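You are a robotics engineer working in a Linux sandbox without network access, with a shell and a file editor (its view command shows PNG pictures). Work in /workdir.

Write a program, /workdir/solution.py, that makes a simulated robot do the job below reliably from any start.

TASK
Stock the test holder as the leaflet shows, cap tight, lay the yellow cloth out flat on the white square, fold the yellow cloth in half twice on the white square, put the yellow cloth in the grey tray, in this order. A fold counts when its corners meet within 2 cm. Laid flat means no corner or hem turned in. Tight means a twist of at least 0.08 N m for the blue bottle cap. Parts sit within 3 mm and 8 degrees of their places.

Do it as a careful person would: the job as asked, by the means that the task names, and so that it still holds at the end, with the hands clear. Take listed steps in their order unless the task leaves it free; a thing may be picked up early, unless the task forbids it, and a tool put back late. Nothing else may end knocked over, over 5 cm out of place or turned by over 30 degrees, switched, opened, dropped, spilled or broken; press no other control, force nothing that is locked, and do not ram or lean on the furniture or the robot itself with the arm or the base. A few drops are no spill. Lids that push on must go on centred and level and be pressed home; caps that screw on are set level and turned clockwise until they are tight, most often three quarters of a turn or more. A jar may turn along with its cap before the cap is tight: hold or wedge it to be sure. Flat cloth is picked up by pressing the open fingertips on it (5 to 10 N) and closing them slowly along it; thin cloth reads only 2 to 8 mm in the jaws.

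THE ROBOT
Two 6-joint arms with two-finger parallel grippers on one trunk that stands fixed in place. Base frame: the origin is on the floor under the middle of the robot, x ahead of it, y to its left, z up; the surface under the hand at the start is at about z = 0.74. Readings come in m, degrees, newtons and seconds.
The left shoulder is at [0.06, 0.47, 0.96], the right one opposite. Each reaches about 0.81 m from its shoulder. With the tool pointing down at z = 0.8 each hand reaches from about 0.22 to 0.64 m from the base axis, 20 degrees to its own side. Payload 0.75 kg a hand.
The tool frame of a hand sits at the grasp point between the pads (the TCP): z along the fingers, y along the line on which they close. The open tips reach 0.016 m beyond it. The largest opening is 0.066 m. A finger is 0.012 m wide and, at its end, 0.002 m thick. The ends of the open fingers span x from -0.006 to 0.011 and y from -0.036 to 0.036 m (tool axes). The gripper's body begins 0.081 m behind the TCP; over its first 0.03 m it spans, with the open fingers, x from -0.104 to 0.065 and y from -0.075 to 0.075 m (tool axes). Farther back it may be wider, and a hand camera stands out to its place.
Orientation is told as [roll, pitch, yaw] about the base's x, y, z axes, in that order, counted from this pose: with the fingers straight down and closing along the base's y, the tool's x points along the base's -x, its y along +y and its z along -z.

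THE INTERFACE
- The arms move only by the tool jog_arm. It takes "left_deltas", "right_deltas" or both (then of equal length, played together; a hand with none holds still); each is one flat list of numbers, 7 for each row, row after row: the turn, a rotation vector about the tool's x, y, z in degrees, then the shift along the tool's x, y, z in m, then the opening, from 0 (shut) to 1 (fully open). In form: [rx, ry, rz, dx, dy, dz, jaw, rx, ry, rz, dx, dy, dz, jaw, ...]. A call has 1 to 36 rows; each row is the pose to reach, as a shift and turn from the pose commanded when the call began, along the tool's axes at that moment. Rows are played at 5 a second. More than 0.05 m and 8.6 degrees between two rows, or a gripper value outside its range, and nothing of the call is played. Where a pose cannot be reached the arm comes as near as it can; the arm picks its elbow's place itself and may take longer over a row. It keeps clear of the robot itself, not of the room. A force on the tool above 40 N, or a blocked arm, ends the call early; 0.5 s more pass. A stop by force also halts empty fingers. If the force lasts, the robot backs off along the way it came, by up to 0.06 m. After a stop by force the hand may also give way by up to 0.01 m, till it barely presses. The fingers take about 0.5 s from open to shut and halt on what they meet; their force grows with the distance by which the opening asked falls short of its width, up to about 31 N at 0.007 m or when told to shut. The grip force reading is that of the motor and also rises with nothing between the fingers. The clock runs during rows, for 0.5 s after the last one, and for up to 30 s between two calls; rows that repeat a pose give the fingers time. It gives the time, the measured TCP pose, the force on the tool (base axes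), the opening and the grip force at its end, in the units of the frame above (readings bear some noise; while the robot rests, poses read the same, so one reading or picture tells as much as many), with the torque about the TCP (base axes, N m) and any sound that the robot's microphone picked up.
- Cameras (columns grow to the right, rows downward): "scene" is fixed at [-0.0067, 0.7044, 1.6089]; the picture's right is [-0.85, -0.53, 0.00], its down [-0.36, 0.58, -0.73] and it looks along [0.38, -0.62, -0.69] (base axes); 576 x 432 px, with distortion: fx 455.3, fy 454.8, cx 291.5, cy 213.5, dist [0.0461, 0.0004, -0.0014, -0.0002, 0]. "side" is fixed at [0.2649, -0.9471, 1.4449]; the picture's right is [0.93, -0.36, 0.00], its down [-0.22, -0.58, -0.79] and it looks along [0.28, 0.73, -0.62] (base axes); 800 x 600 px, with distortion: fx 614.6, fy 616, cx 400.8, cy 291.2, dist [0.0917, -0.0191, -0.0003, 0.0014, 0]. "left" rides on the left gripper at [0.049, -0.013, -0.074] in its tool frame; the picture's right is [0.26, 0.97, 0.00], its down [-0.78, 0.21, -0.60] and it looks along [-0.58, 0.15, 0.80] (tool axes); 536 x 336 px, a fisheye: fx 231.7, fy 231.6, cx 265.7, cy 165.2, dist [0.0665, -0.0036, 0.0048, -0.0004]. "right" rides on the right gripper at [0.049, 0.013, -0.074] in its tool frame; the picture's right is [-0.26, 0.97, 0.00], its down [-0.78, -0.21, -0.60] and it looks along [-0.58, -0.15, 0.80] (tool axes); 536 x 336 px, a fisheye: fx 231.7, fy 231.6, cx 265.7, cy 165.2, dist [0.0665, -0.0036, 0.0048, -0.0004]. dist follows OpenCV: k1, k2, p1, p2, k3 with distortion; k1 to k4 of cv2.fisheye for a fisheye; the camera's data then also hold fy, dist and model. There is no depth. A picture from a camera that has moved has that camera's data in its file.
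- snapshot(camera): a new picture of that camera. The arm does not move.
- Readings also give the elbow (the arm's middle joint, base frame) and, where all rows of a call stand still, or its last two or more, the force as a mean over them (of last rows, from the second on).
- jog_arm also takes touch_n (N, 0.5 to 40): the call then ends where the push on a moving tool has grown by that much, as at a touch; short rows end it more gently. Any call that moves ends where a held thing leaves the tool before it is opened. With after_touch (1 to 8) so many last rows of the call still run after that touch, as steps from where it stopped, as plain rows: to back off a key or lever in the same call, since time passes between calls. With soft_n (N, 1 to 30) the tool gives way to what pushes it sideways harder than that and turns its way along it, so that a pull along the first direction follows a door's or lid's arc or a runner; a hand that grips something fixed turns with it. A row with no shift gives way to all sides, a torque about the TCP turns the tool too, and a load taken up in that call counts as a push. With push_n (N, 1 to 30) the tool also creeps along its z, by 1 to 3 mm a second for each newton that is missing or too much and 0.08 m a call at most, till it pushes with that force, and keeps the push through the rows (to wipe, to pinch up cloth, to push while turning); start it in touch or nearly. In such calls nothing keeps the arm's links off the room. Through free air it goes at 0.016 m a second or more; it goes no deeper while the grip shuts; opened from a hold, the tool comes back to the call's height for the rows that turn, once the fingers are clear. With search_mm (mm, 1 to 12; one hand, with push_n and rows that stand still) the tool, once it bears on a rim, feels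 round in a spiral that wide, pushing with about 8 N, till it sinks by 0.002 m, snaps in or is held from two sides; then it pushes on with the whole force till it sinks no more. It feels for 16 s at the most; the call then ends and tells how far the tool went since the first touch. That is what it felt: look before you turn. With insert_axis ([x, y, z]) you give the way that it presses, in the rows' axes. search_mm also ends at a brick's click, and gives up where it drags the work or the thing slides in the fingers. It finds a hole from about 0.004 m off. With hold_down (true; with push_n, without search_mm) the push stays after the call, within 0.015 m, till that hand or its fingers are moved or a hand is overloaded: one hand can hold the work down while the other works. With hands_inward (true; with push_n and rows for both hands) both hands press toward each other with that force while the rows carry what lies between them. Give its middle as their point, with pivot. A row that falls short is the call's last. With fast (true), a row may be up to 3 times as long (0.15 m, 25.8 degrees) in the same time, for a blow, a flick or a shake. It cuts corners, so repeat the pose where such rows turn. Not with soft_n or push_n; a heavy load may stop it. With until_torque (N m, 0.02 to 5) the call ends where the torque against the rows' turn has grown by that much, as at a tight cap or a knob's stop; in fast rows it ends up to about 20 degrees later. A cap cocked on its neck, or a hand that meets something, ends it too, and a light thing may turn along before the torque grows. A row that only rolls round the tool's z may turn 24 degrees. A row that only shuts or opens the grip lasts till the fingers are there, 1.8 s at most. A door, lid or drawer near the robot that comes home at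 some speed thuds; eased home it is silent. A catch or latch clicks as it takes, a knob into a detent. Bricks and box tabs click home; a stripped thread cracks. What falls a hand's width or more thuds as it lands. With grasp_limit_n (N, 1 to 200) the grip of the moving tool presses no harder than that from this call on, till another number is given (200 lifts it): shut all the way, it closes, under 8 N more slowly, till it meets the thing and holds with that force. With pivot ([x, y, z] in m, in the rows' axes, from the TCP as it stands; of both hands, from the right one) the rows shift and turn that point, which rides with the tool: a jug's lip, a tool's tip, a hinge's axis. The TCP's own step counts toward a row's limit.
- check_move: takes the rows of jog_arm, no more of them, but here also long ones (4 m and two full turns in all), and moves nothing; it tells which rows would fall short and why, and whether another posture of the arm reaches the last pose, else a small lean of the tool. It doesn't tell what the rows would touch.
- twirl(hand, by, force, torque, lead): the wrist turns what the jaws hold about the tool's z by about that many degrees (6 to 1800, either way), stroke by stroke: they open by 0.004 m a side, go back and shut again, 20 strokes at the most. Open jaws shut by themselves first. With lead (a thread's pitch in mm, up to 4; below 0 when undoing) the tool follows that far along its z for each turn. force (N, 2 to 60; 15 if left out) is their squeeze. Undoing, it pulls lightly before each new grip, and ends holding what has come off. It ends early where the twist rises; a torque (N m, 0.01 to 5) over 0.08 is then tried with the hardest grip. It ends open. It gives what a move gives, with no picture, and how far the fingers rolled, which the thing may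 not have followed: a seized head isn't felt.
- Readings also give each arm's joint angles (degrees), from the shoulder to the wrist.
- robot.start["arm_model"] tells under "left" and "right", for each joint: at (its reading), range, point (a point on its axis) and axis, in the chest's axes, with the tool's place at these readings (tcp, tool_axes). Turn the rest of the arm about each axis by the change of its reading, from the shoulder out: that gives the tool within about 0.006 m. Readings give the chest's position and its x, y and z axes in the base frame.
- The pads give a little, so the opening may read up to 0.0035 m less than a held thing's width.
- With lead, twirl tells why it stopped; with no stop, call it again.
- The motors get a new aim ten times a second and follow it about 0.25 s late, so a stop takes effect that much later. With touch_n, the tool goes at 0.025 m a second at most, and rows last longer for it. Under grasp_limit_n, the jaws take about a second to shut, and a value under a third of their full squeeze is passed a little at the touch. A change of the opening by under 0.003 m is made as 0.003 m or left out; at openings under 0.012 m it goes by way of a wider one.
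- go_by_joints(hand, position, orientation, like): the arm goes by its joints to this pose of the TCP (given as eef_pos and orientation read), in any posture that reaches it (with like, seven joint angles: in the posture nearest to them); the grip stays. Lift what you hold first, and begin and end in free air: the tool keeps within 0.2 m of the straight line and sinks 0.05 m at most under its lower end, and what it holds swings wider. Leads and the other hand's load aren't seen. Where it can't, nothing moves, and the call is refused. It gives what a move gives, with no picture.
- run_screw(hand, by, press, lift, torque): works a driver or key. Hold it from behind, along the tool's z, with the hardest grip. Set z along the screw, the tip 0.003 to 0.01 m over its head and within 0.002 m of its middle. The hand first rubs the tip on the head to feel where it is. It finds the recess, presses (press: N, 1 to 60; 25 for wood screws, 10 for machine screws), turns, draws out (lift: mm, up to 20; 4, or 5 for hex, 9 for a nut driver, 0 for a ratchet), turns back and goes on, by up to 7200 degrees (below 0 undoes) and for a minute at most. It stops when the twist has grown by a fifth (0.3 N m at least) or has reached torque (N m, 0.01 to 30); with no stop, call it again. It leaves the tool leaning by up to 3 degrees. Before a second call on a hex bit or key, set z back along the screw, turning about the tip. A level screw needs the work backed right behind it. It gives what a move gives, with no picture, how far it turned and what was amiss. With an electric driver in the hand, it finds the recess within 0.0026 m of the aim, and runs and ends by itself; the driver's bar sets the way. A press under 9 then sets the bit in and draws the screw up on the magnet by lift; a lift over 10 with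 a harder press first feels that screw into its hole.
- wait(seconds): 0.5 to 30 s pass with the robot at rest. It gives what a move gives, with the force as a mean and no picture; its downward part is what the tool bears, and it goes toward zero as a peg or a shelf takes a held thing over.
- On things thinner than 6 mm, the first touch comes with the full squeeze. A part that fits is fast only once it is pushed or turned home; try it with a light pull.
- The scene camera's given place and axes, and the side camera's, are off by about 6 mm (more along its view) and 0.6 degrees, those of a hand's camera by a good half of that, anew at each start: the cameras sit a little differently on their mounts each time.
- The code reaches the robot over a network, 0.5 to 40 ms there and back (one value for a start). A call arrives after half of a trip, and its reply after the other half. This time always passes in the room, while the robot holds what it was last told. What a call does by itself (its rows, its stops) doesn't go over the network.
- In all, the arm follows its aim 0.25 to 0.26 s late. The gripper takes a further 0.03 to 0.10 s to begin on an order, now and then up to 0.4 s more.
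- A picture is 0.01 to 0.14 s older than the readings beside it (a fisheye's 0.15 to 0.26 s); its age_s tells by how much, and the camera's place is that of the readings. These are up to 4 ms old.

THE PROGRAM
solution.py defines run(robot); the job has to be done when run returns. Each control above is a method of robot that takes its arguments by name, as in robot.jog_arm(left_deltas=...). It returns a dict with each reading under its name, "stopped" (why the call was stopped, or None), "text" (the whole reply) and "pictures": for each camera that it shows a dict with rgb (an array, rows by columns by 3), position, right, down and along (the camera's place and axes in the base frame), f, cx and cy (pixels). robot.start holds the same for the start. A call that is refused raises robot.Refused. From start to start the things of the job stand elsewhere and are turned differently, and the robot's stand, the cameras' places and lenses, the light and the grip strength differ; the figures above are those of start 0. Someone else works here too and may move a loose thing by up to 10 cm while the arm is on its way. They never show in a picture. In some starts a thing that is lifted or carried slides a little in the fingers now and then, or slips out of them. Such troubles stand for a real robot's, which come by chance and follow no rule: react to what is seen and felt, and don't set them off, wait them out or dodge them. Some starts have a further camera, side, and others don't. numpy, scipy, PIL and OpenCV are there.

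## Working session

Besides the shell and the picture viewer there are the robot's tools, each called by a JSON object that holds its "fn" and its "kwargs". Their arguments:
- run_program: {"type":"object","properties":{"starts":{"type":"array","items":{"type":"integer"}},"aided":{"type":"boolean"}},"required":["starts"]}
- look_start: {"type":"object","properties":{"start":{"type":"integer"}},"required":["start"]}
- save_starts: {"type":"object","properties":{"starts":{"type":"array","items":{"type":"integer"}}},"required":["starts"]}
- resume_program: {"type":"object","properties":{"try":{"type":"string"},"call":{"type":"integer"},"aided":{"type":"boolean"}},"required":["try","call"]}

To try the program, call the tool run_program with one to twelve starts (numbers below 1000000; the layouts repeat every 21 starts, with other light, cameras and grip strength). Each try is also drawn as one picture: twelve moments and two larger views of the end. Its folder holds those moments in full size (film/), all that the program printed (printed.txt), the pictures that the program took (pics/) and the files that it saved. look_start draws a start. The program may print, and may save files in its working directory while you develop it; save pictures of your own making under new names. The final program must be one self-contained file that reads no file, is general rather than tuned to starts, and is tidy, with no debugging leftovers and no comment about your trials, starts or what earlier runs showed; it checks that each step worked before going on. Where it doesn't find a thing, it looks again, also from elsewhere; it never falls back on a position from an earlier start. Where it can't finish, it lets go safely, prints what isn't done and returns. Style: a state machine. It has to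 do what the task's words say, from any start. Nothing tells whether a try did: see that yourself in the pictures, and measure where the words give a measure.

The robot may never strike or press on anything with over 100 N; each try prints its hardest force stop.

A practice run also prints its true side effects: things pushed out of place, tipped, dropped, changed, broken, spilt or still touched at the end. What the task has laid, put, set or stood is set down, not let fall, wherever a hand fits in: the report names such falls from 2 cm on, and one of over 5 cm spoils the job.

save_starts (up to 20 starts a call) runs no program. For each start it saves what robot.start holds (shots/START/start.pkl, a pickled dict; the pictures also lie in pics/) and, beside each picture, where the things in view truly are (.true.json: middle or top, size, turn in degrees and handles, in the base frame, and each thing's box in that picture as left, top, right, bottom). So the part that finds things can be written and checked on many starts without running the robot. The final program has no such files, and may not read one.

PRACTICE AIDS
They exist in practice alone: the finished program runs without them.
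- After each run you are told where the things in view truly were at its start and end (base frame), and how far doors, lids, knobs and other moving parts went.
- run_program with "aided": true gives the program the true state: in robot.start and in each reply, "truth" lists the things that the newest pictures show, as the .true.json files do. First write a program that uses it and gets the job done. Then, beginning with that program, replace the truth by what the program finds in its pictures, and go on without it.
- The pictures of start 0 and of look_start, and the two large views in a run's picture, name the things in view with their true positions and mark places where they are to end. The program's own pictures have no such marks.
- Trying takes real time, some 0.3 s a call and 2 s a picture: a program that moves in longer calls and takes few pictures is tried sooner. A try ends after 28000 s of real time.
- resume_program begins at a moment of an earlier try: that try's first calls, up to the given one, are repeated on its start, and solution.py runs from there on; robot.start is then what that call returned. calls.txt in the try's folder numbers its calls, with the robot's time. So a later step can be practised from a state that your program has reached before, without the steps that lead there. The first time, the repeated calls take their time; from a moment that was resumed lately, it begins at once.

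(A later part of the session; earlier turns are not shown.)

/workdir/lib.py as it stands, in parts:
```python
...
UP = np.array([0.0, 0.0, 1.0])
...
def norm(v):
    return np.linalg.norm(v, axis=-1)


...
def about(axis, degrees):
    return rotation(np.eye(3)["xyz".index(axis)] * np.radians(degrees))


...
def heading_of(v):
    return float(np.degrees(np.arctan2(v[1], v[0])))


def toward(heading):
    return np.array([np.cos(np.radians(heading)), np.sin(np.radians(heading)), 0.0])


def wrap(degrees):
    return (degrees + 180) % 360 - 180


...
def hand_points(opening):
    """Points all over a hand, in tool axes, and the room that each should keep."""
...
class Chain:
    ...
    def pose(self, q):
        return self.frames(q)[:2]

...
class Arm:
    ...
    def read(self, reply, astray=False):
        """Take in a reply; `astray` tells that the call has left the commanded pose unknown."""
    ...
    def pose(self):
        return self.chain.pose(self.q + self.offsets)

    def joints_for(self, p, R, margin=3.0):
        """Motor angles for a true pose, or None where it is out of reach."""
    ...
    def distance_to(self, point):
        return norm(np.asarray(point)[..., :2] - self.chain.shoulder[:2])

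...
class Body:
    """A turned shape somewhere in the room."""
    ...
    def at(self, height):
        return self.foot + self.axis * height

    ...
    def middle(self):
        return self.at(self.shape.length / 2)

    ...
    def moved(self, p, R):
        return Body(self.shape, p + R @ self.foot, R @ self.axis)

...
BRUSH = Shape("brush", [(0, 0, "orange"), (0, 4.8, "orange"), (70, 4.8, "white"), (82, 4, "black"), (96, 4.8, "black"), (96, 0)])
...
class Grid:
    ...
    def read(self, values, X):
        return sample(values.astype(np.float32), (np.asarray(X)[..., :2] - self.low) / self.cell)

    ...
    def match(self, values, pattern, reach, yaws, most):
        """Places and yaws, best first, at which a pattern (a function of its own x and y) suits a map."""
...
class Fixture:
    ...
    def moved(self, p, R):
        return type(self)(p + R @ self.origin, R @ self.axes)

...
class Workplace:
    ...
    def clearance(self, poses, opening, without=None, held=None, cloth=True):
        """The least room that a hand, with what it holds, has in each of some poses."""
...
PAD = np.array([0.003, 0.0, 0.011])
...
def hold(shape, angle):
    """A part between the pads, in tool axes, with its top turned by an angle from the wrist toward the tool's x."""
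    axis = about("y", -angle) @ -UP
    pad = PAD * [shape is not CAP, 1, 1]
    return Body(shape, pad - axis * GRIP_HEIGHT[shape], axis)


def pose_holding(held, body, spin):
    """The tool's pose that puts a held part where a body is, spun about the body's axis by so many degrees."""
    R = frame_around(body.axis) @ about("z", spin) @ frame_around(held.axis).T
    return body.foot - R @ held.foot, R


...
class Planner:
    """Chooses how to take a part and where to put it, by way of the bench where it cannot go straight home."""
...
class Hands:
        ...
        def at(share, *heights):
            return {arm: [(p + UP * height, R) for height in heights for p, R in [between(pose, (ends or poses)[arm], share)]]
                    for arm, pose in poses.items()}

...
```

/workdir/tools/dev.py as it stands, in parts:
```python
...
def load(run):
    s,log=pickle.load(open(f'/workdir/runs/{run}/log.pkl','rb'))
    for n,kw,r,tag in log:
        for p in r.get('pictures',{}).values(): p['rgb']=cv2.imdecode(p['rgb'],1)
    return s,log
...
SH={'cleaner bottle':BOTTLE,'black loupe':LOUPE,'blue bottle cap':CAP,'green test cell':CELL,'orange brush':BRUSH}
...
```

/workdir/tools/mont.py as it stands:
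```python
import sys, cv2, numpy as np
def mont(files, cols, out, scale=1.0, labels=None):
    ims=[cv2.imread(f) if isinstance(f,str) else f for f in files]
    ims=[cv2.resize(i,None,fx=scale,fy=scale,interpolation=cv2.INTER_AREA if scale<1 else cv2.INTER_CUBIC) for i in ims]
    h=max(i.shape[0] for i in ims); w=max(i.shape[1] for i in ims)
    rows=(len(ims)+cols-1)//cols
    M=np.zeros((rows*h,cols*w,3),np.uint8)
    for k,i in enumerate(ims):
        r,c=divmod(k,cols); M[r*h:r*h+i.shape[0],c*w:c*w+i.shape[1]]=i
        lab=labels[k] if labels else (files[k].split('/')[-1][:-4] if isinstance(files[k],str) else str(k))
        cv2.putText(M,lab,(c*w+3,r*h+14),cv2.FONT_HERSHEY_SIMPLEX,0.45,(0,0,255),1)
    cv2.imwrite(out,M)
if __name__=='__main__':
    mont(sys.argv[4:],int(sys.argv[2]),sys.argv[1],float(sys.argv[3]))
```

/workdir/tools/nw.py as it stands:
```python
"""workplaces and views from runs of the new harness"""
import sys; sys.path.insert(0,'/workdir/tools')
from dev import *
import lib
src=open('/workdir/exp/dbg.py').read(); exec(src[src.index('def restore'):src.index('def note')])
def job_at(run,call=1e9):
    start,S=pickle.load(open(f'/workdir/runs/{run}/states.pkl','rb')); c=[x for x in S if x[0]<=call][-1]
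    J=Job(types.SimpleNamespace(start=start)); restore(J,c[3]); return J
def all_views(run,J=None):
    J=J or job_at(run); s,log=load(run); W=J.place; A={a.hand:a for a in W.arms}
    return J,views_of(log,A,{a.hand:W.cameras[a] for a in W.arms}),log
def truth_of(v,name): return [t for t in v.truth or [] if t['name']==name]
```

```bash
cd /workdir; ls shots | tr '\n' ' '; cat > /tmp/b.py <<'EOF'
import sys,json,glob; sys.path.insert(0,'/workdir/tools')
from dev import *
for st in range(21):
    T=[]
    for f in glob.glob(f'/workdir/shots/{st}/pics/*.true.json'):
        j=json.load(open(f)); T+=j if isinstance(j,list) else j.get('things',[])
    b=[t for t in T if t['name']=='orange brush']
    if not b: print(st,'none'); continue
    b=b[0]; c=np.array(b['centre']); ax=toward(b['yaw']+90); o=''
    for sh in ([.06,.47],[.06,-.47]):
        d=c[:2]-sh; o+=f"  d {norm(d):.3f} ang {abs(wrap(2*(heading_of(ax)-heading_of(d))))/2:3.0f}"
    near=min((norm(np.array(t['centre'])[:2]-c[:2]),t['name']) for t in T if t['name'] in SH and t['name']!='orange brush')
    print(st,c[:2],o,near[1],round(near[0],3))
EOF
python3 /tmp/b.py; grep -h " brush .*askew" runs/045*/out.txt
```

```text
0 1 10 11 12 13 14 15 16 17 18 19 2 20 21 22 23 24 25 26 27 28 29 3 30 31 32 33 34 35 36 37 38 39 4 5 6 7 8 9 0 [ 0.54 -0.14]   d 0.774 ang  74  d 0.586 ang  19 black loupe 0.088
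1 [0.66 0.14]   d 0.683 ang  66  d 0.855 ang  39 green test cell 0.099
2 [ 0.65 -0.11]   d 0.827 ang  67  d 0.694 ang  37 green test cell 0.116
3 [ 0.59 -0.1 ]   d 0.777 ang  63  d 0.642 ang  35 black loupe 0.075
4 [ 0.59 -0.08]   d 0.766 ang  51  d 0.656 ang  47 green test cell 0.079
5 [ 0.56 -0.13]   d 0.781 ang  39  d 0.610 ang  57 green test cell 0.096
6 [ 0.61 -0.13]   d 0.811 ang  56  d 0.646 ang  45 green test cell 0.069
7 [0.61 0.12]   d 0.656 ang  70  d 0.811 ang  31 cleaner bottle 0.11
8 [0.61 0.06]   d 0.688 ang  83  d 0.768 ang  17 green test cell 0.164
9 [ 0.64 -0.09]   d 0.808 ang  62  d 0.690 ang  41 green test cell 0.076
10 [ 0.63 -0.1 ]   d 0.808 ang  65  d 0.683 ang  37 black loupe 0.122
11 [0.64 0.08]   d 0.701 ang  30  d 0.804 ang  73 cleaner bottle 0.154
12 [0.62 0.09]   d 0.674 ang  20  d 0.792 ang  81 blue bottle cap 0.08
13 [ 0.62 -0.13]   d 0.821 ang  79  d 0.656 ang  23 green test cell 0.123
14 [0.63 0.13]   d 0.663 ang  84  d 0.829 ang   6 green test cell 0.082
15 [0.66 0.16]   d 0.679 ang  32  d 0.873 ang  75 blue bottle cap 0.18
16 [ 0.53 -0.18]   d 0.797 ang  19  d 0.551 ang  75 blue bottle cap 0.092
17 [ 0.58 -0.2 ]   d 0.844 ang  22  d 0.587 ang  78 green test cell 0.079
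18 [ 0.67 -0.17]   d 0.881 ang  58  d 0.677 ang  49 green test cell 0.077
19 [ 0.56 -0.01]   d 0.690 ang  25  d 0.682 ang  68 green test cell 0.053
20 [ 0.65 -0.12]   d 0.834 ang  38  d 0.688 ang  66 green test cell 0.113
164 210.1 brush right [535, -133, 750] [410, -140, 750] lean [0, 0] askew 0
179 232.4 brush right [410, -140, 750] direct lean [45, 45] askew 0
245 293.8 brush left [661, 133, 743] [350, 160, 743] lean [36, 35] askew 34
333 399.0 brush left [661, 133, 742] [350, 160, 743] lean [36, 35] askew 34
441 516.1 brush left [661, 134, 743] [350, 160, 743] lean [36, 35] askew 20
457 546.9 brush right [350, 160, 743] direct lean [35, 55] askew 0
164 211.6 brush right [637, -98, 746] direct lean [45, 45] askew 0
165 230.0 brush left [646, 86, 744] [380, 10, 744] lean [46, 45] askew 0
179 254.5 brush right [380, 10, 744] direct lean [36, 55] askew 0
168 251.5 brush right [625, -129, 748] direct lean [35, 55] askew 0
166 216.5 brush left [662, 159, 745] [350, 130, 746] lean [36, 35] askew 0
180 247.3 brush right [350, 130, 746] direct lean [35, 55] askew 0
194 265.7 brush right [531, -179, 748] direct lean [35, 55] askew 0
163 204.9 brush right [664, -97, 743] direct lean [36, 55] askew 20
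231 277.8 brush right [668, -98, 744] direct lean [46, 45] askew 20
147 183.0 brush right [656, -113, 745] direct lean [45, 45] askew 35
```

```bash
cd /workdir; cat > /tmp/a.py <<'EOF'
import sys; sys.path.insert(0,'/workdir/tools')
from nw import *
for run,call in (('045_start8',225),('045_start18',230),('045_start1',250),('045_start2',330)):
    J=job_at(run,call); W=J.place; part=[b for b in W.loose if b.shape is BRUSH][0]
    print(run,part.foot,part.at(.096),[b.middle[:2] for b in W.loose if b is not part])
    arm=min(W.arms,key=lambda a:a.distance_to(part.middle)); print(arm.hand,np.degrees(arm.offsets),np.degrees(arm.chain.limits).round().tolist())
    for gh in (0.056,0.03):
      for askew in (0,20,35):
        o=[]
        for sg in (1,-1)[:1+(askew>0)]:
          grip=part.at(gh); sw=part.moved(grip-about('z',askew*sg)@grip,about('z',askew*sg))
          for ang in Planner.ANGLES:
            if abs(abs(ang)-90)>56: continue
            h=hold(BRUSH,ang); h=Body(BRUSH,PAD-h.axis*gh,h.axis)
            for spin in range(0,360,5):
                p,R=pose_holding(h,sw,spin)
                if R[2,2]>-.5 or abs(R[2,1])>.55: continue
                tips=p[2]+hand_points(.025)[0][:16]@R[2]; p=p+UP*max(W.bench+.001-tips.min(),0)
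                q=[arm.joints_for(p+UP*r,R) for r in (0,.05)]
                if any(x is None for x in q): continue
                room=W.clearance([(p+UP*r,R) for r in (0,.015,.035)],.025,without=part).min()
                o.append((round(np.degrees(np.arcsin(abs(R[2,1])))),ang,askew*sg,round(room*1e3,1),round(max(map(arm.strain,q)),1)))
        print(' ',gh,askew,'reach',sorted(o)[:2],'clear',sorted(x for x in o if x[3]>1.5)[:3])
EOF
python3 /tmp/a.py
```

```text
045_start8 [0.64 0.1  0.75] [0.59 0.01 0.75] [array([ 0.51, -0.21]), array([ 0.63, -0.28]), array([ 0.59, -0.11])]
left [ 1.   -0.16 -0.04 -1.24 -1.69 -2.4 ] [[-175.0, 175.0], [-104.0, 70.0], [2.0, 178.0], [-175.0, 175.0], [-105.0, 126.0], [-175.0, 175.0]]
  0.056 0 reach [] clear []
  0.056 20 reach [(30, -125, 20, np.float64(25.0), np.float64(0.2)), (30, -110, 20, np.float64(38.2), np.float64(0.1))] clear [(30, -125, 20, np.float64(25.0), np.float64(0.2)), (30, -110, 20, np.float64(38.2), np.float64(0.1)), (30, 110, 20, np.float64(36.0), np.float64(0.1))]
  0.056 35 reach [(20, -135, 35, np.float64(19.3), np.float64(0.2)), (20, -125, 35, np.float64(36.6), np.float64(0.1))] clear [(20, -135, 35, np.float64(19.3), np.float64(0.2)), (20, -125, 35, np.float64(36.6), np.float64(0.1)), (20, 125, 35, np.float64(22.2), np.float64(0.1))]
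  0.03 0 reach [] clear []
  0.03 20 reach [(30, -125, 20, np.float64(25.0), np.float64(0.2)), (30, -110, 20, np.float64(38.2), np.float64(0.1))] clear [(30, -125, 20, np.float64(25.0), np.float64(0.2)), (30, -110, 20, np.float64(38.2), np.float64(0.1)), (30, -70, -20, np.float64(36.0), np.float64(0.1))]
  0.03 35 reach [(20, -135, 35, np.float64(19.3), np.float64(0.2)), (20, -125, 35, np.float64(36.6), np.float64(0.1))] clear [(20, -135, 35, np.float64(19.3), np.float64(0.2)), (20, -125, 35, np.float64(36.6), np.float64(0.1)), (20, 125, 35, np.float64(22.2), np.float64(0.1))]
045_start18 [ 0.68 -0.12  0.74] [ 0.66 -0.21  0.74] [array([ 0.58, -0.15]), array([ 0.6 , -0.19]), array([ 0.66, -0.24])]
right [ 0.45  0.12  0.06 -0.28 -1.38  1.07] [[-175.0, 175.0], [-104.0, 70.0], [2.0, 178.0], [-175.0, 175.0], [-105.0, 126.0], [-175.0, 175.0]]
  0.056 0 reach [(10, -55, 0, np.float64(-89.5), np.float64(0.2)), (10, -45, 0, np.float64(-103.1), np.float64(0.2))] clear [(15, -55, 0, np.float64(3.5), np.float64(0.1)), (15, 55, 0, np.float64(8.0), np.float64(0.1)), (20, -70, 0, np.float64(2.9), np.float64(0.1))]
  0.056 20 reach [(0, -55, -20, np.float64(-75.4), np.float64(0.2)), (0, -45, -20, np.float64(-0.7), np.float64(0.2))] clear [(20, 70, -20, np.float64(4.3), np.float64(0.1)), (25, -70, -20, np.float64(2.2), np.float64(0.2)), (25, 70, -20, np.float64(5.9), np.float64(0.0))]
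  0.056 35 reach [(0, -55, -35, np.float64(1.2), np.float64(0.2)), (0, -45, -35, np.float64(-0.2), np.float64(0.9))] clear [(0, 55, -35, np.float64(4.1), np.float64(0.0)), (5, -55, -35, np.float64(3.7), np.float64(0.3)), (5, 55, -35, np.float64(6.0), np.float64(0.0))]
  0.03 0 reach [(15, -55, 0, np.float64(-83.1), np.float64(0.2)), (15, -45, 0, np.float64(-96.4), np.float64(0.2))] clear [(25, -70, 0, np.float64(3.9), np.float64(0.2)), (25, 70, 0, np.float64(7.2), np.float64(0.1)), (30, -70, 0, np.float64(2.9), np.float64(0.2))]
  0.03 20 reach [(0, -45, -20, np.float64(-17.5), np.float64(0.2)), (0, 45, -20, np.float64(-77.2), np.float64(0.2))] clear [(10, -55, -20, np.float64(2.5), np.float64(0.2)), (10, 55, -20, np.float64(1.9), np.float64(0.0)), (15, -55, -20, np.float64(2.4), np.float64(0.3))]
  0.03 35 reach [(0, -55, -35, np.float64(7.7), np.float64(0.2)), (0, -45, -35, np.float64(-5.9), np.float64(0.8))] clear [(0, -55, -35, np.float64(7.7), np.float64(0.2)), (5, -55, -35, np.float64(3.6), np.float64(0.2)), (5, -55, -35, np.float64(4.3), np.float64(0.2))]
045_start1 [0.67 0.18 0.74] [0.66 0.09 0.74] [array([ 0.59, -0.28]), array([0.56, 0.11]), array([ 0.65, -0.17])]
left [ 1.16  0.08  0.09 -1.41 -2.17  3.86] [[-175.0, 175.0], [-104.0, 70.0], [2.0, 178.0], [-175.0, 175.0], [-105.0, 126.0], [-175.0, 175.0]]
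  0.056 0 reach [(30, -125, 0, np.float64(25.0), np.float64(0.2)), (30, -110, 0, np.float64(23.7), np.float64(0.1))] clear [(30, -125, 0, np.float64(25.0), np.float64(0.2)), (30, -110, 0, np.float64(23.7), np.float64(0.1)), (30, 110, 0, np.float64(27.7), np.float64(0.1))]
  0.056 20 reach [(15, -135, 20, np.float64(20.9), np.float64(0.2)), (15, -125, 20, np.float64(25.8), np.float64(0.2))] clear [(15, -135, 20, np.float64(20.9), np.float64(0.2)), (15, -125, 20, np.float64(25.8), np.float64(0.2)), (15, 125, 20, np.float64(24.1), np.float64(0.2))]
  0.056 35 reach [(0, 135, 35, np.float64(1.6), np.float64(0.2)), (5, -135, 35, np.float64(23.6), np.float64(0.2))] clear [(0, 135, 35, np.float64(1.6), np.float64(0.2)), (5, -135, 35, np.float64(23.6), np.float64(0.2)), (10, -135, 35, np.float64(22.3), np.float64(0.2))]
  0.03 0 reach [(25, -125, 0, np.float64(32.4), np.float64(0.2)), (25, -110, 0, np.float64(46.2), np.float64(0.1))] clear [(25, -125, 0, np.float64(32.4), np.float64(0.2)), (25, -110, 0, np.float64(46.2), np.float64(0.1)), (25, 110, 0, np.float64(43.9), np.float64(0.1))]
  0.03 20 reach [(15, -135, 20, np.float64(20.9), np.float64(0.2)), (15, -125, 20, np.float64(38.7), np.float64(0.1))] clear [(15, -135, 20, np.float64(20.9), np.float64(0.2)), (15, -125, 20, np.float64(38.7), np.float64(0.1)), (15, 125, 20, np.float64(24.1), np.float64(0.1))]
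  0.03 35 reach [(0, -135, 35, np.float64(24.6), np.float64(0.2)), (0, 135, 35, np.float64(1.6), np.float64(0.2))] clear [(0, -135, 35, np.float64(24.6), np.float64(0.2)), (0, 135, 35, np.float64(1.6), np.float64(0.2)), (5, -135, 35, np.float64(23.6), np.float64(0.2))]
045_start2 [ 0.52 -0.45  0.74] [ 0.55 -0.54  0.74] [array([ 0.68, -0.44]), array([ 0.73, -0.37]), array([ 0.65, -0.21])]
right [ 0.39  0.14  0.04  1.26 -4.65  1.84] [[-175.0, 175.0], [-104.0, 70.0], [2.0, 178.0], [-175.0, 175.0], [-105.0, 126.0], [-175.0, 175.0]]
  0.056 0 reach [(0, -135, 0, np.float64(-1.9), np.float64(0.3)), (0, -125, 0, np.float64(-1.9), np.float64(0.2))] clear []
  0.056 20 reach [(0, -135, -20, np.float64(-1.9), np.float64(0.3)), (0, -135, 20, np.float64(-1.8), np.float64(0.4))] clear [(25, 90, 20, np.float64(1.6), np.float64(0.1))]
  0.056 35 reach [(0, -135, -35, np.float64(-18.9), np.float64(0.2)), (0, -135, 35, np.float64(-1.4), np.float64(0.5))] clear [(15, -90, 35, np.float64(1.8), np.float64(0.0)), (15, 90, 35, np.float64(1.8), np.float64(0.2)), (20, -110, 35, np.float64(1.6), np.float64(0.1))]
  0.03 0 reach [(0, -135, 0, np.float64(-1.9), np.float64(0.3)), (0, -125, 0, np.float64(-1.9), np.float64(0.2))] clear []
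  0.03 20 reach [(0, -135, -20, np.float64(-11.8), np.float64(0.3)), (0, -135, 20, np.float64(-1.5), np.float64(0.4))] clear []
  0.03 35 reach [(0, -135, -35, np.float64(-9.2), np.float64(0.2)), (0, -135, 35, np.float64(-1.7), np.float64(0.5))] clear []
```

```bash
cd /workdir; grep -H "slipped out\|did not find\|not where\|in the way" runs/045*/out.txt runs/020*/*.txt runs/01*/*.txt 2>/dev/null | cut -c1-150 | head -40; echo; grep -v "sits\|^ *true\|took\|stretch\|twist" runs/045_start6/out.txt | cut -c1-200 | tail -32
```

```text
runs/045_start1/out.txt:pick up: something is in the way of the brush
runs/045_start1/out.txt:set down: the brush has slipped out of the fingers
runs/045_start2/out.txt:pick up: the fingers did not find the brush
runs/045_start2/out.txt:seat: the brush has slipped out of the fingers
runs/045_start6/out.txt:pick up: the cap is not where it was
runs/020_start12/out.txt:FAILED Moved('the fingers did not find the cap') 235 [None, None]
runs/020_start12/out.txt:FAILED Moved('the fingers did not find the cap') 321 [None, None]
runs/020_start12/out.txt:FAILED Moved('the cap is not where it was') 384 [None, None]
runs/020_start14/out.txt:FAILED Moved('something is in the way of the cap') 120 [None, "stopped in row 2 (right hand): the force on the tool changed b
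runs/020_start14/out.txt:FAILED Moved('the fingers did not find the cap') 250 [None, None]
runs/020_start14/out.txt:FAILED Moved('the cap is not where it was') 312 [None, None]
runs/020_start2/out.txt:FAILED Moved('the cap is not where it was') 244 [None, None]
runs/020_start4/out.txt:FAILED Moved('the loupe has slipped out of the fingers') 191 [None, 'stopped in row 25 (right hand): the held thing left the t
runs/020_start9/out.txt:FAILED Moved('the loupe is not where it was') 176 [None, None]

      hold 0.16 [-0.45   0.027 -0.3  ] 0.2
      slid? 0.25 [-2.029  0.093 12.532] 7.1
      enter [ 1.104  0.197 -0.323] [1.6 0.  8.2]
      searched [ 0.716 -0.95  -0.653] [-0.61 -0.41  9.93]
put cap on: the cap does not go onto the bottle
FAULT 135 []
      hold 0.16 [-0.087 -0.02  -0.163] 0.0
      slid? 0.2 [1.974 0.034 4.737] 15.1
225 325.3 SURVEY bench 0.7382 sq [438, 87] aim [438, 81] tray [366, -440] seated 1 cell[662,-177,762] cell[535,-175,762] cell[673,-500,762] loupe[602,-258,753] brush[610,-133,743]90 cap[469,-148,752]4
225 325.3 cap right [469, -148, 752] [470, -290, 746] lean [16, 30] askew 0
      pick 0.77 [0.988] [-1.422 -0.775  0.014]
      gripped [ 1.015  0.862 -2.361] 0.0242
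      hold 0.21 [ 2.029 -0.089 -0.129] 0.1
      slid? 0.47 [-8.387  0.071  9.307] 7.2
239 361.4 cap right [470, -290, 746] direct lean [0, 0] askew 0
      pick 0.23 [0.341] [ 3.891 -2.376  0.003]
pick up: the cap is not where it was
FAULT 242 []
322 442.5 SURVEY bench 0.7382 sq [438, 87] aim [438, 81] tray [366, -439] seated 1 cell[672,-500,762] cell[662,-177,761] cell[535,-176,762] loupe[602,-258,753] cap[485,-301,750]93 brush[610,-131,743]9
322 442.5 cap right [485, -301, 750] [350, -290, 751] lean [3, 0] askew 0
      pick 0.73 [0.882] [ 0.686 -0.271  0.001]
      gripped [ 1.619 -0.604  0.549] 0.0236
      hold 0.57 [-0.031  0.523 -0.433] 0.8
the cap is out of reach
414 557.7 SURVEY bench 0.7382 sq [438, 87] aim [438, 81] tray [366, -440] seated 1 cell[673,-501,761] cell[663,-177,761] cell[535,-175,762] loupe[602,-259,753] cap[350,-291,750]91 brush[609,-133,743]9
the cap is out of reach
500 681.6 SURVEY bench 0.7382 sq [438, 87] aim [438, 81] tray [366, -440] seated 1 cell[535,-175,762] cell[662,-177,762] cell[673,-501,762] cap[350,-291,751]90 loupe[602,-258,753] brush[610,-132,743]9
the cap is out of reach
559 771.4 SURVEY bench 0.7382 sq [438, 87] aim [438, 81] tray [366, -439] seated 1 cell[662,-177,761] cell[673,-500,762] cell[535,-175,762] cap[350,-291,751]90 loupe[602,-258,753] brush[609,-132,743]9
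STOPPED
KeyboardInterrupt
END 559 771.4
```

```bash
cd /workdir; python3 - <<'EOF'
import re,glob,collections,numpy as np
D=collections.defaultdict(list)
for f in glob.glob('runs/045*/out.txt'):
    for l in open(f):
        m=re.match(r'\s+sits (\w+) ([\d.]+) ([\d.]+) \[(.*)\]',l)
        if m: D[m[1]].append((round(float(m[2])+float(m[3]),2),float(m[2]),float(m[3]),np.round(np.array(m[4].split(),float),1).tolist()))
for k,v in D.items():
    v.sort(); print(k,len(v),[x for x in v if x[0]<.95][-3:],'|',[x for x in v if x[0]>=.95][:4], 'maxoff',max(np.hypot(*x[3][:2]) for x in v if x[0]>=.95).round(1),max(x[3][2] for x in v if x[0]>=.95))
EOF
grep -v "sits\|^ *true\|took\|stretch\|twist" runs/045_start11/out.txt | cut -c1-200 | tail -22; ls runs/045_start11
```

```text
bottle 52 [(0.65, 0.44, 0.21, [-0.2, 0.3, -0.3]), (0.65, 0.46, 0.19, [-0.3, -0.5, -1.7]), (0.7, 0.48, 0.22, [-0.3, -0.0, -0.5])] | [(1.47, 0.69, 0.78, [-0.8, -0.1, 1.1]), (1.48, 0.7, 0.78, [1.3, 0.9, 1.2]), (1.5, 0.72, 0.78, [-0.1, 0.4, 1.7]), (1.52, 0.67, 0.85, [-0.0, 0.4, 0.9])] maxoff 1.6 2.4
cap 51 [(0.44, 0.26, 0.18, [0.9, -0.2, -1.6]), (0.46, 0.29, 0.17, [-0.2, -0.7, -0.2]), (0.49, 0.31, 0.18, [-0.6, 1.0, 1.3])] | [(1.54, 0.68, 0.86, [0.7, -1.0, -0.5]), (1.62, 0.86, 0.76, [-0.2, -0.4, 0.3]), (1.63, 0.85, 0.78, [0.0, -0.4, -0.1]), (1.69, 0.76, 0.93, [0.3, -0.5, 0.3])] maxoff 1.4 1.0
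loupe 51 [(0.8, 0.55, 0.25, [-0.3, 0.6, -2.1]), (0.83, 0.58, 0.25, [-0.1, 0.0, -2.9]), (0.94, 0.42, 0.52, [-0.2, -0.5, 0.5])] | [(1.13, 0.51, 0.62, [-1.3, -1.3, 0.1]), (1.15, 0.44, 0.71, [-0.2, -1.5, -0.4]), (1.21, 0.34, 0.87, [1.2, -1.9, -0.5]), (1.25, 0.48, 0.77, [0.6, -1.5, -0.6])] maxoff 2.3 1.8
brush 48 [(0.63, 0.48, 0.15, [-0.4, -0.6, -0.8]), (0.63, 0.48, 0.15, [-0.4, -0.3, -1.9]), (0.65, 0.5, 0.15, [0.3, -0.8, -0.4])] | [(1.54, 0.8, 0.74, [-0.6, 1.5, -0.7]), (1.57, 0.76, 0.81, [0.9, -0.3, -0.1]), (1.58, 0.83, 0.75, [-0.4, 1.0, -0.6]), (1.61, 0.71, 0.9, [0.5, -0.4, -0.4])] maxoff 2.7 0.8
cell 140 [(0.72, 0.63, 0.09, [-1.2, 0.3, 1.8]), (0.73, 0.62, 0.11, [-0.7, -0.3, 0.3]), (0.85, 0.48, 0.37, [0.4, 0.3, -0.8])] | [(1.09, 0.8, 0.29, [-0.3, -0.4, 0.2]), (1.12, 0.79, 0.33, [0.5, 0.5, 0.1]), (1.14, 0.81, 0.33, [-0.3, 0.4, 0.4]), (1.17, 0.75, 0.42, [0.1, -0.2, 0.1])] maxoff 1.4 1.0
      tray [-0.498  0.026  0.671]
   Stow 1.4 [('r', [362, 119], 89)] turn 93 way 
      down [1.062 0.456 3.317]
      shut [-5.554 -0.14   3.534] 0.0073 7.0
537 875.8 CLOTH 2 0.26  [378, -333] -10 [137, 133, 128] [127, 128, 132] gaps [10, 8, 10, 9] sq 603 tray 96 
stow: the holder, the square or the tray is not to be seen
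FAULT 631 []
Traceback (most recent call last):
  File "solution.py", line 2744, in run
    job.run()
    ~~~~~~~^^
  File "solution.py", line 2471, in run
    note(state=state)
    ~~~~^^^^^^^^^^^^^
  File "solution.py", line 2708, in note
    D.states.append((len(rb.log)+D.base,round(rb.t,1),rb.tag,snapshot_job(J)))
                                                             ~~~~~~~~~~~~^^^
  File "solution.py", line 2690, in snapshot_job
    return dict(x=W.estimate.x,cov=W.estimate.cov,bench=W.bench,clutter=W.clutter.astype(np.float16),heap=W.heap.astype(np.float16),bare=W.bare,fix=[(k.origin,k.axes) for k in (W.holder,W.tray,W.squar
                                                                                                                                                      ^^^^^^^^
AttributeError: 'NoneType' object has no attribute 'origin'
END 631 965.6
calls.txt
film
film.png
log.pkl
out.txt
pics
printed.txt
shots.pkl
solution.py
states.pkl
```

```bash
cd /workdir; cat tools/cv.py; cat tools/sh.py; cat tools/clog.py; python3 tools/cv.py 4 045_start11:537; python3 tools/sh.py 6 256 045_start11
```

```text
"""cv.py cols run:call ... : the wrist views of the cloth look that ended at that call"""
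import sys; sys.path.insert(0,'/workdir/tools')
from dev import *
ims=[];L=[]; cache={}
for a in sys.argv[2:]:
    run,call=a.split(':'); call=int(call)
    if run not in cache: cache[run]=pickle.load(open(f'/workdir/runs/{run}/log.pkl','rb'))[1]
    sn=[(k,kw,r) for k,(n,kw,r,tag) in enumerate(cache[run][:call]) if n=='snapshot'][-2:]
    for k,kw,r in sn:
        p=r['pictures'][kw['camera']]; im=cv2.imdecode(p['rgb'],1)[...,::-1]
        t=[t for t in r.get('truth') or [] if t['name']=='yellow cloth']; c=np.array(t[0]['centre'])
        X=(c-p['position'])@np.stack([p['right'],p['down'],p['along']],1); u,v=Lens(p).pixels(X); h=0.2/norm(X)*p['f']; z=250/h
        im=cv2.warpAffine(im,np.array([[z,0,250-z*u],[0,z,170-z*v]]),(500,340),flags=cv2.INTER_CUBIC)
        ims.append(np.ascontiguousarray(im)); L.append(f"{run[9:]} {k+1} {kw['camera']}")
mont(ims,int(sys.argv[1]),'/workdir/view/b.png',labels=L)
"""montage of the top views saved by see(): sh.py cols size run..."""
import sys; sys.path.insert(0,'/workdir/tools')
from dev import *
def draw(s,size,half=0.2):
    c=s['centre']; k=size/2/half; g=CLOTH_GRID
    f=lambda X:np.stack([size/2-(np.asarray(X)[...,1]-c[1])*k,size/2-(np.asarray(X)[...,0]-c[0])*k],-1)
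    u,v=np.meshgrid(np.arange(size),np.arange(size)); X=np.stack([c[0]-(v-size/2)/k,c[1]-(u-size/2)/k],-1)
    im=np.ascontiguousarray(sample(s['im'],(X-g.low)/g.cell)[...,::-1])
    cv2.polylines(im,[(f(s['border'])*8).astype(np.int32)],True,(0,0,120),1,cv2.LINE_AA,3)
    if s['true']:
        for p,col in zip(s['true']['own_corners'],[(0,0,255),(255,0,0),(255,0,255),(255,255,255)]): dots(im,f(p),col,3)
    for spot,h in s['marks']:
        d=toward(h+90)[:2]*0.015; cv2.line(im,tuple(f(spot+d).astype(int).tolist()),tuple(f(spot-d).astype(int).tolist()),(0,0,0),2)
    return im
if __name__=='__main__':
    cols,size=int(sys.argv[1]),int(sys.argv[2]); ims=[];L=[]
    for run in sys.argv[3:]:
        run,_,sl=run.partition(':')
        S=pickle.load(open(f'/workdir/runs/{run}/shots.pkl','rb')); S=eval(f'S[{sl or ":"}]')
        for s in S: ims.append(draw(s,size)); L.append(f"{run[9:]} #{s['call']} {s['area']:.2f} {s['true']['lies_open'] if s['true'] else ''}")
        while len(ims)%cols and len(sys.argv)>4: ims.append(np.zeros((size,size,3),np.uint8)); L.append('')
    mont(ims,cols,'/workdir/view/a.png',labels=L)
import sys,re
for run in sys.argv[1:]:
    print('===',run); L=open(f'/workdir/runs/{run}/out.txt').read().split('\n')
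    k=[i for i,l in enumerate(L) if 'CLOTH' in l]
    if not k: continue
    out=''
    for l in L[k[0]:]:
        l=re.sub(r'\s+',' ',l.replace(', ',',')).strip()
        if 'CLOTH' in l: out+='\n'+re.sub(r' tray \d+','',re.sub(r'^(\d+) [\d.]+ CLOTH',r'\1',l))
        elif l.startswith('true'):
            m=re.match(r'true open ([\d.]+) top (\d+) d3 (\S+) dxy (\S+) z (\S+)',l)
            if m: out+=f' |T {m[1]} top{m[2]}'+(f' d{m[3]}' if float(m[1])<0.56 and eval(m[3])[0]<60 else '')
        elif re.match(r'(Lay|Tow|Fold|Flip|Stow)',l): out+=' > '+l.split()[0]+' '+l.split()[1]+(' near' if 'way [-1' in l else ' far' if re.search(r'way \[ ?1',l) else '')
        elif l.startswith('took'): out+=' t'+','.join(str(round(float(x)*1e3,1)) for x in re.findall(r"',([\d.]+)\)",l))
        elif l.startswith('stretch'): out+=' s'+l.split()[2]
        elif l.startswith(('lead stopped','down','tray','FAULT')): out+=' '+l[:4]+'!' if l.startswith(('lead','FAULT')) else ''
        elif l.startswith('shut'): out+=' shut'+l.split()[-2]
        elif l.startswith('sits'): pass
        elif l: out+=' ['+l[:70]+']'
    print(out.strip())
```

View /workdir/view/b.png

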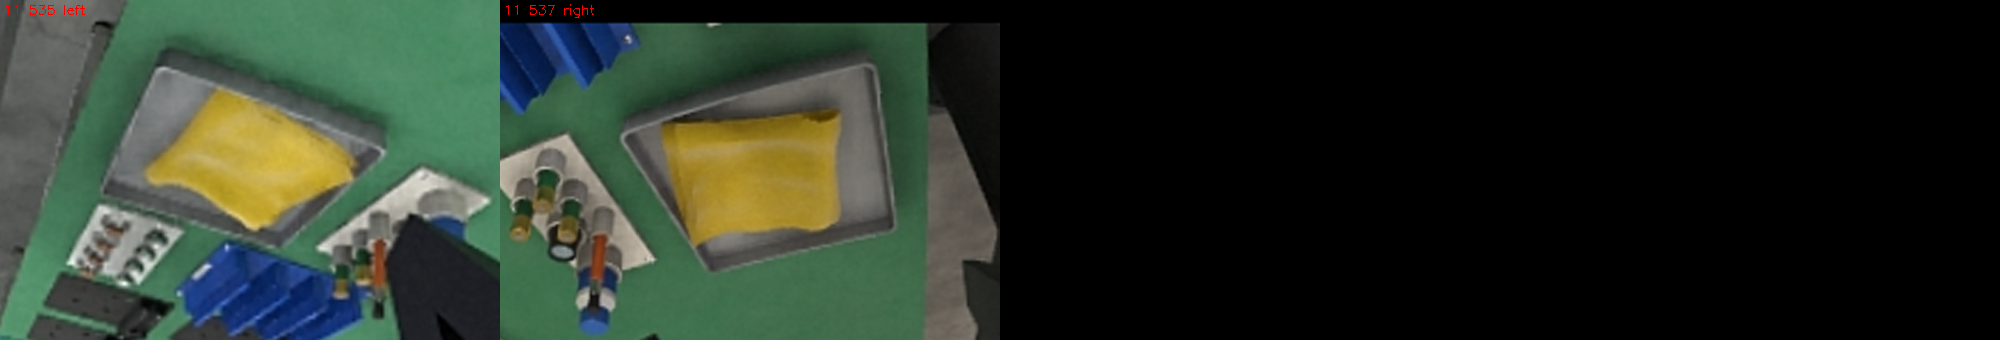

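```bash
cd /workdir; cat > /tmp/a.py <<'EOF'
import sys,glob; sys.path.insert(0,'/workdir/tools')
from nw import *
for d in sorted(glob.glob('/workdir/runs/045*')):
    run=d.split('/')[-1]; J=job_at(run,70); W=J.place; log=pickle.load(open(d+'/log.pkl','rb'))[1]
    ks=[k for k,l in enumerate(log) if l[3]=='tighten_cap']
    if not ks: continue
    a=W.arms[1]; o=[]
    for k in (ks[0]-1,ks[0]+1):
        a.read(log[k][2]); o.append((a.pose[0]-W.goals[1].foot)*1e3)
    print(run,*o)
EOF
python3 /tmp/a.py
```

```text
045_start0 [-1.84 -0.17 26.72] [-2.25 -0.46 26.68]
045_start1 [-1.   -0.97 24.15] [-0.1   0.14 22.99]
045_start10 [ 0.36 -0.27 23.56] [ 0.68 -0.01 23.29]
045_start11 [-0.75 -0.47 22.11] [-0.62 -0.63 21.79]
045_start13 [ 1.77  0.36 22.35] [ 1.29  0.15 22.35]
045_start15 [-0.25  1.19 22.38] [-0.18  0.29 20.58]
045_start16 [ 1.11 -0.18 23.79] [ 1.16 -0.22 23.55]
045_start18 [ 2.48 -0.57 24.02] [ 1.03 -0.22 22.95]
045_start2 [-0.42 -0.29 30.07] [-1.38 -0.18 28.49]
045_start20 [-0.62 -0.02 24.67] [-0.89 -0.2  23.65]
045_start8 [-1.17 -0.37 24.61] [-0.99 -0.49 23.83]
```

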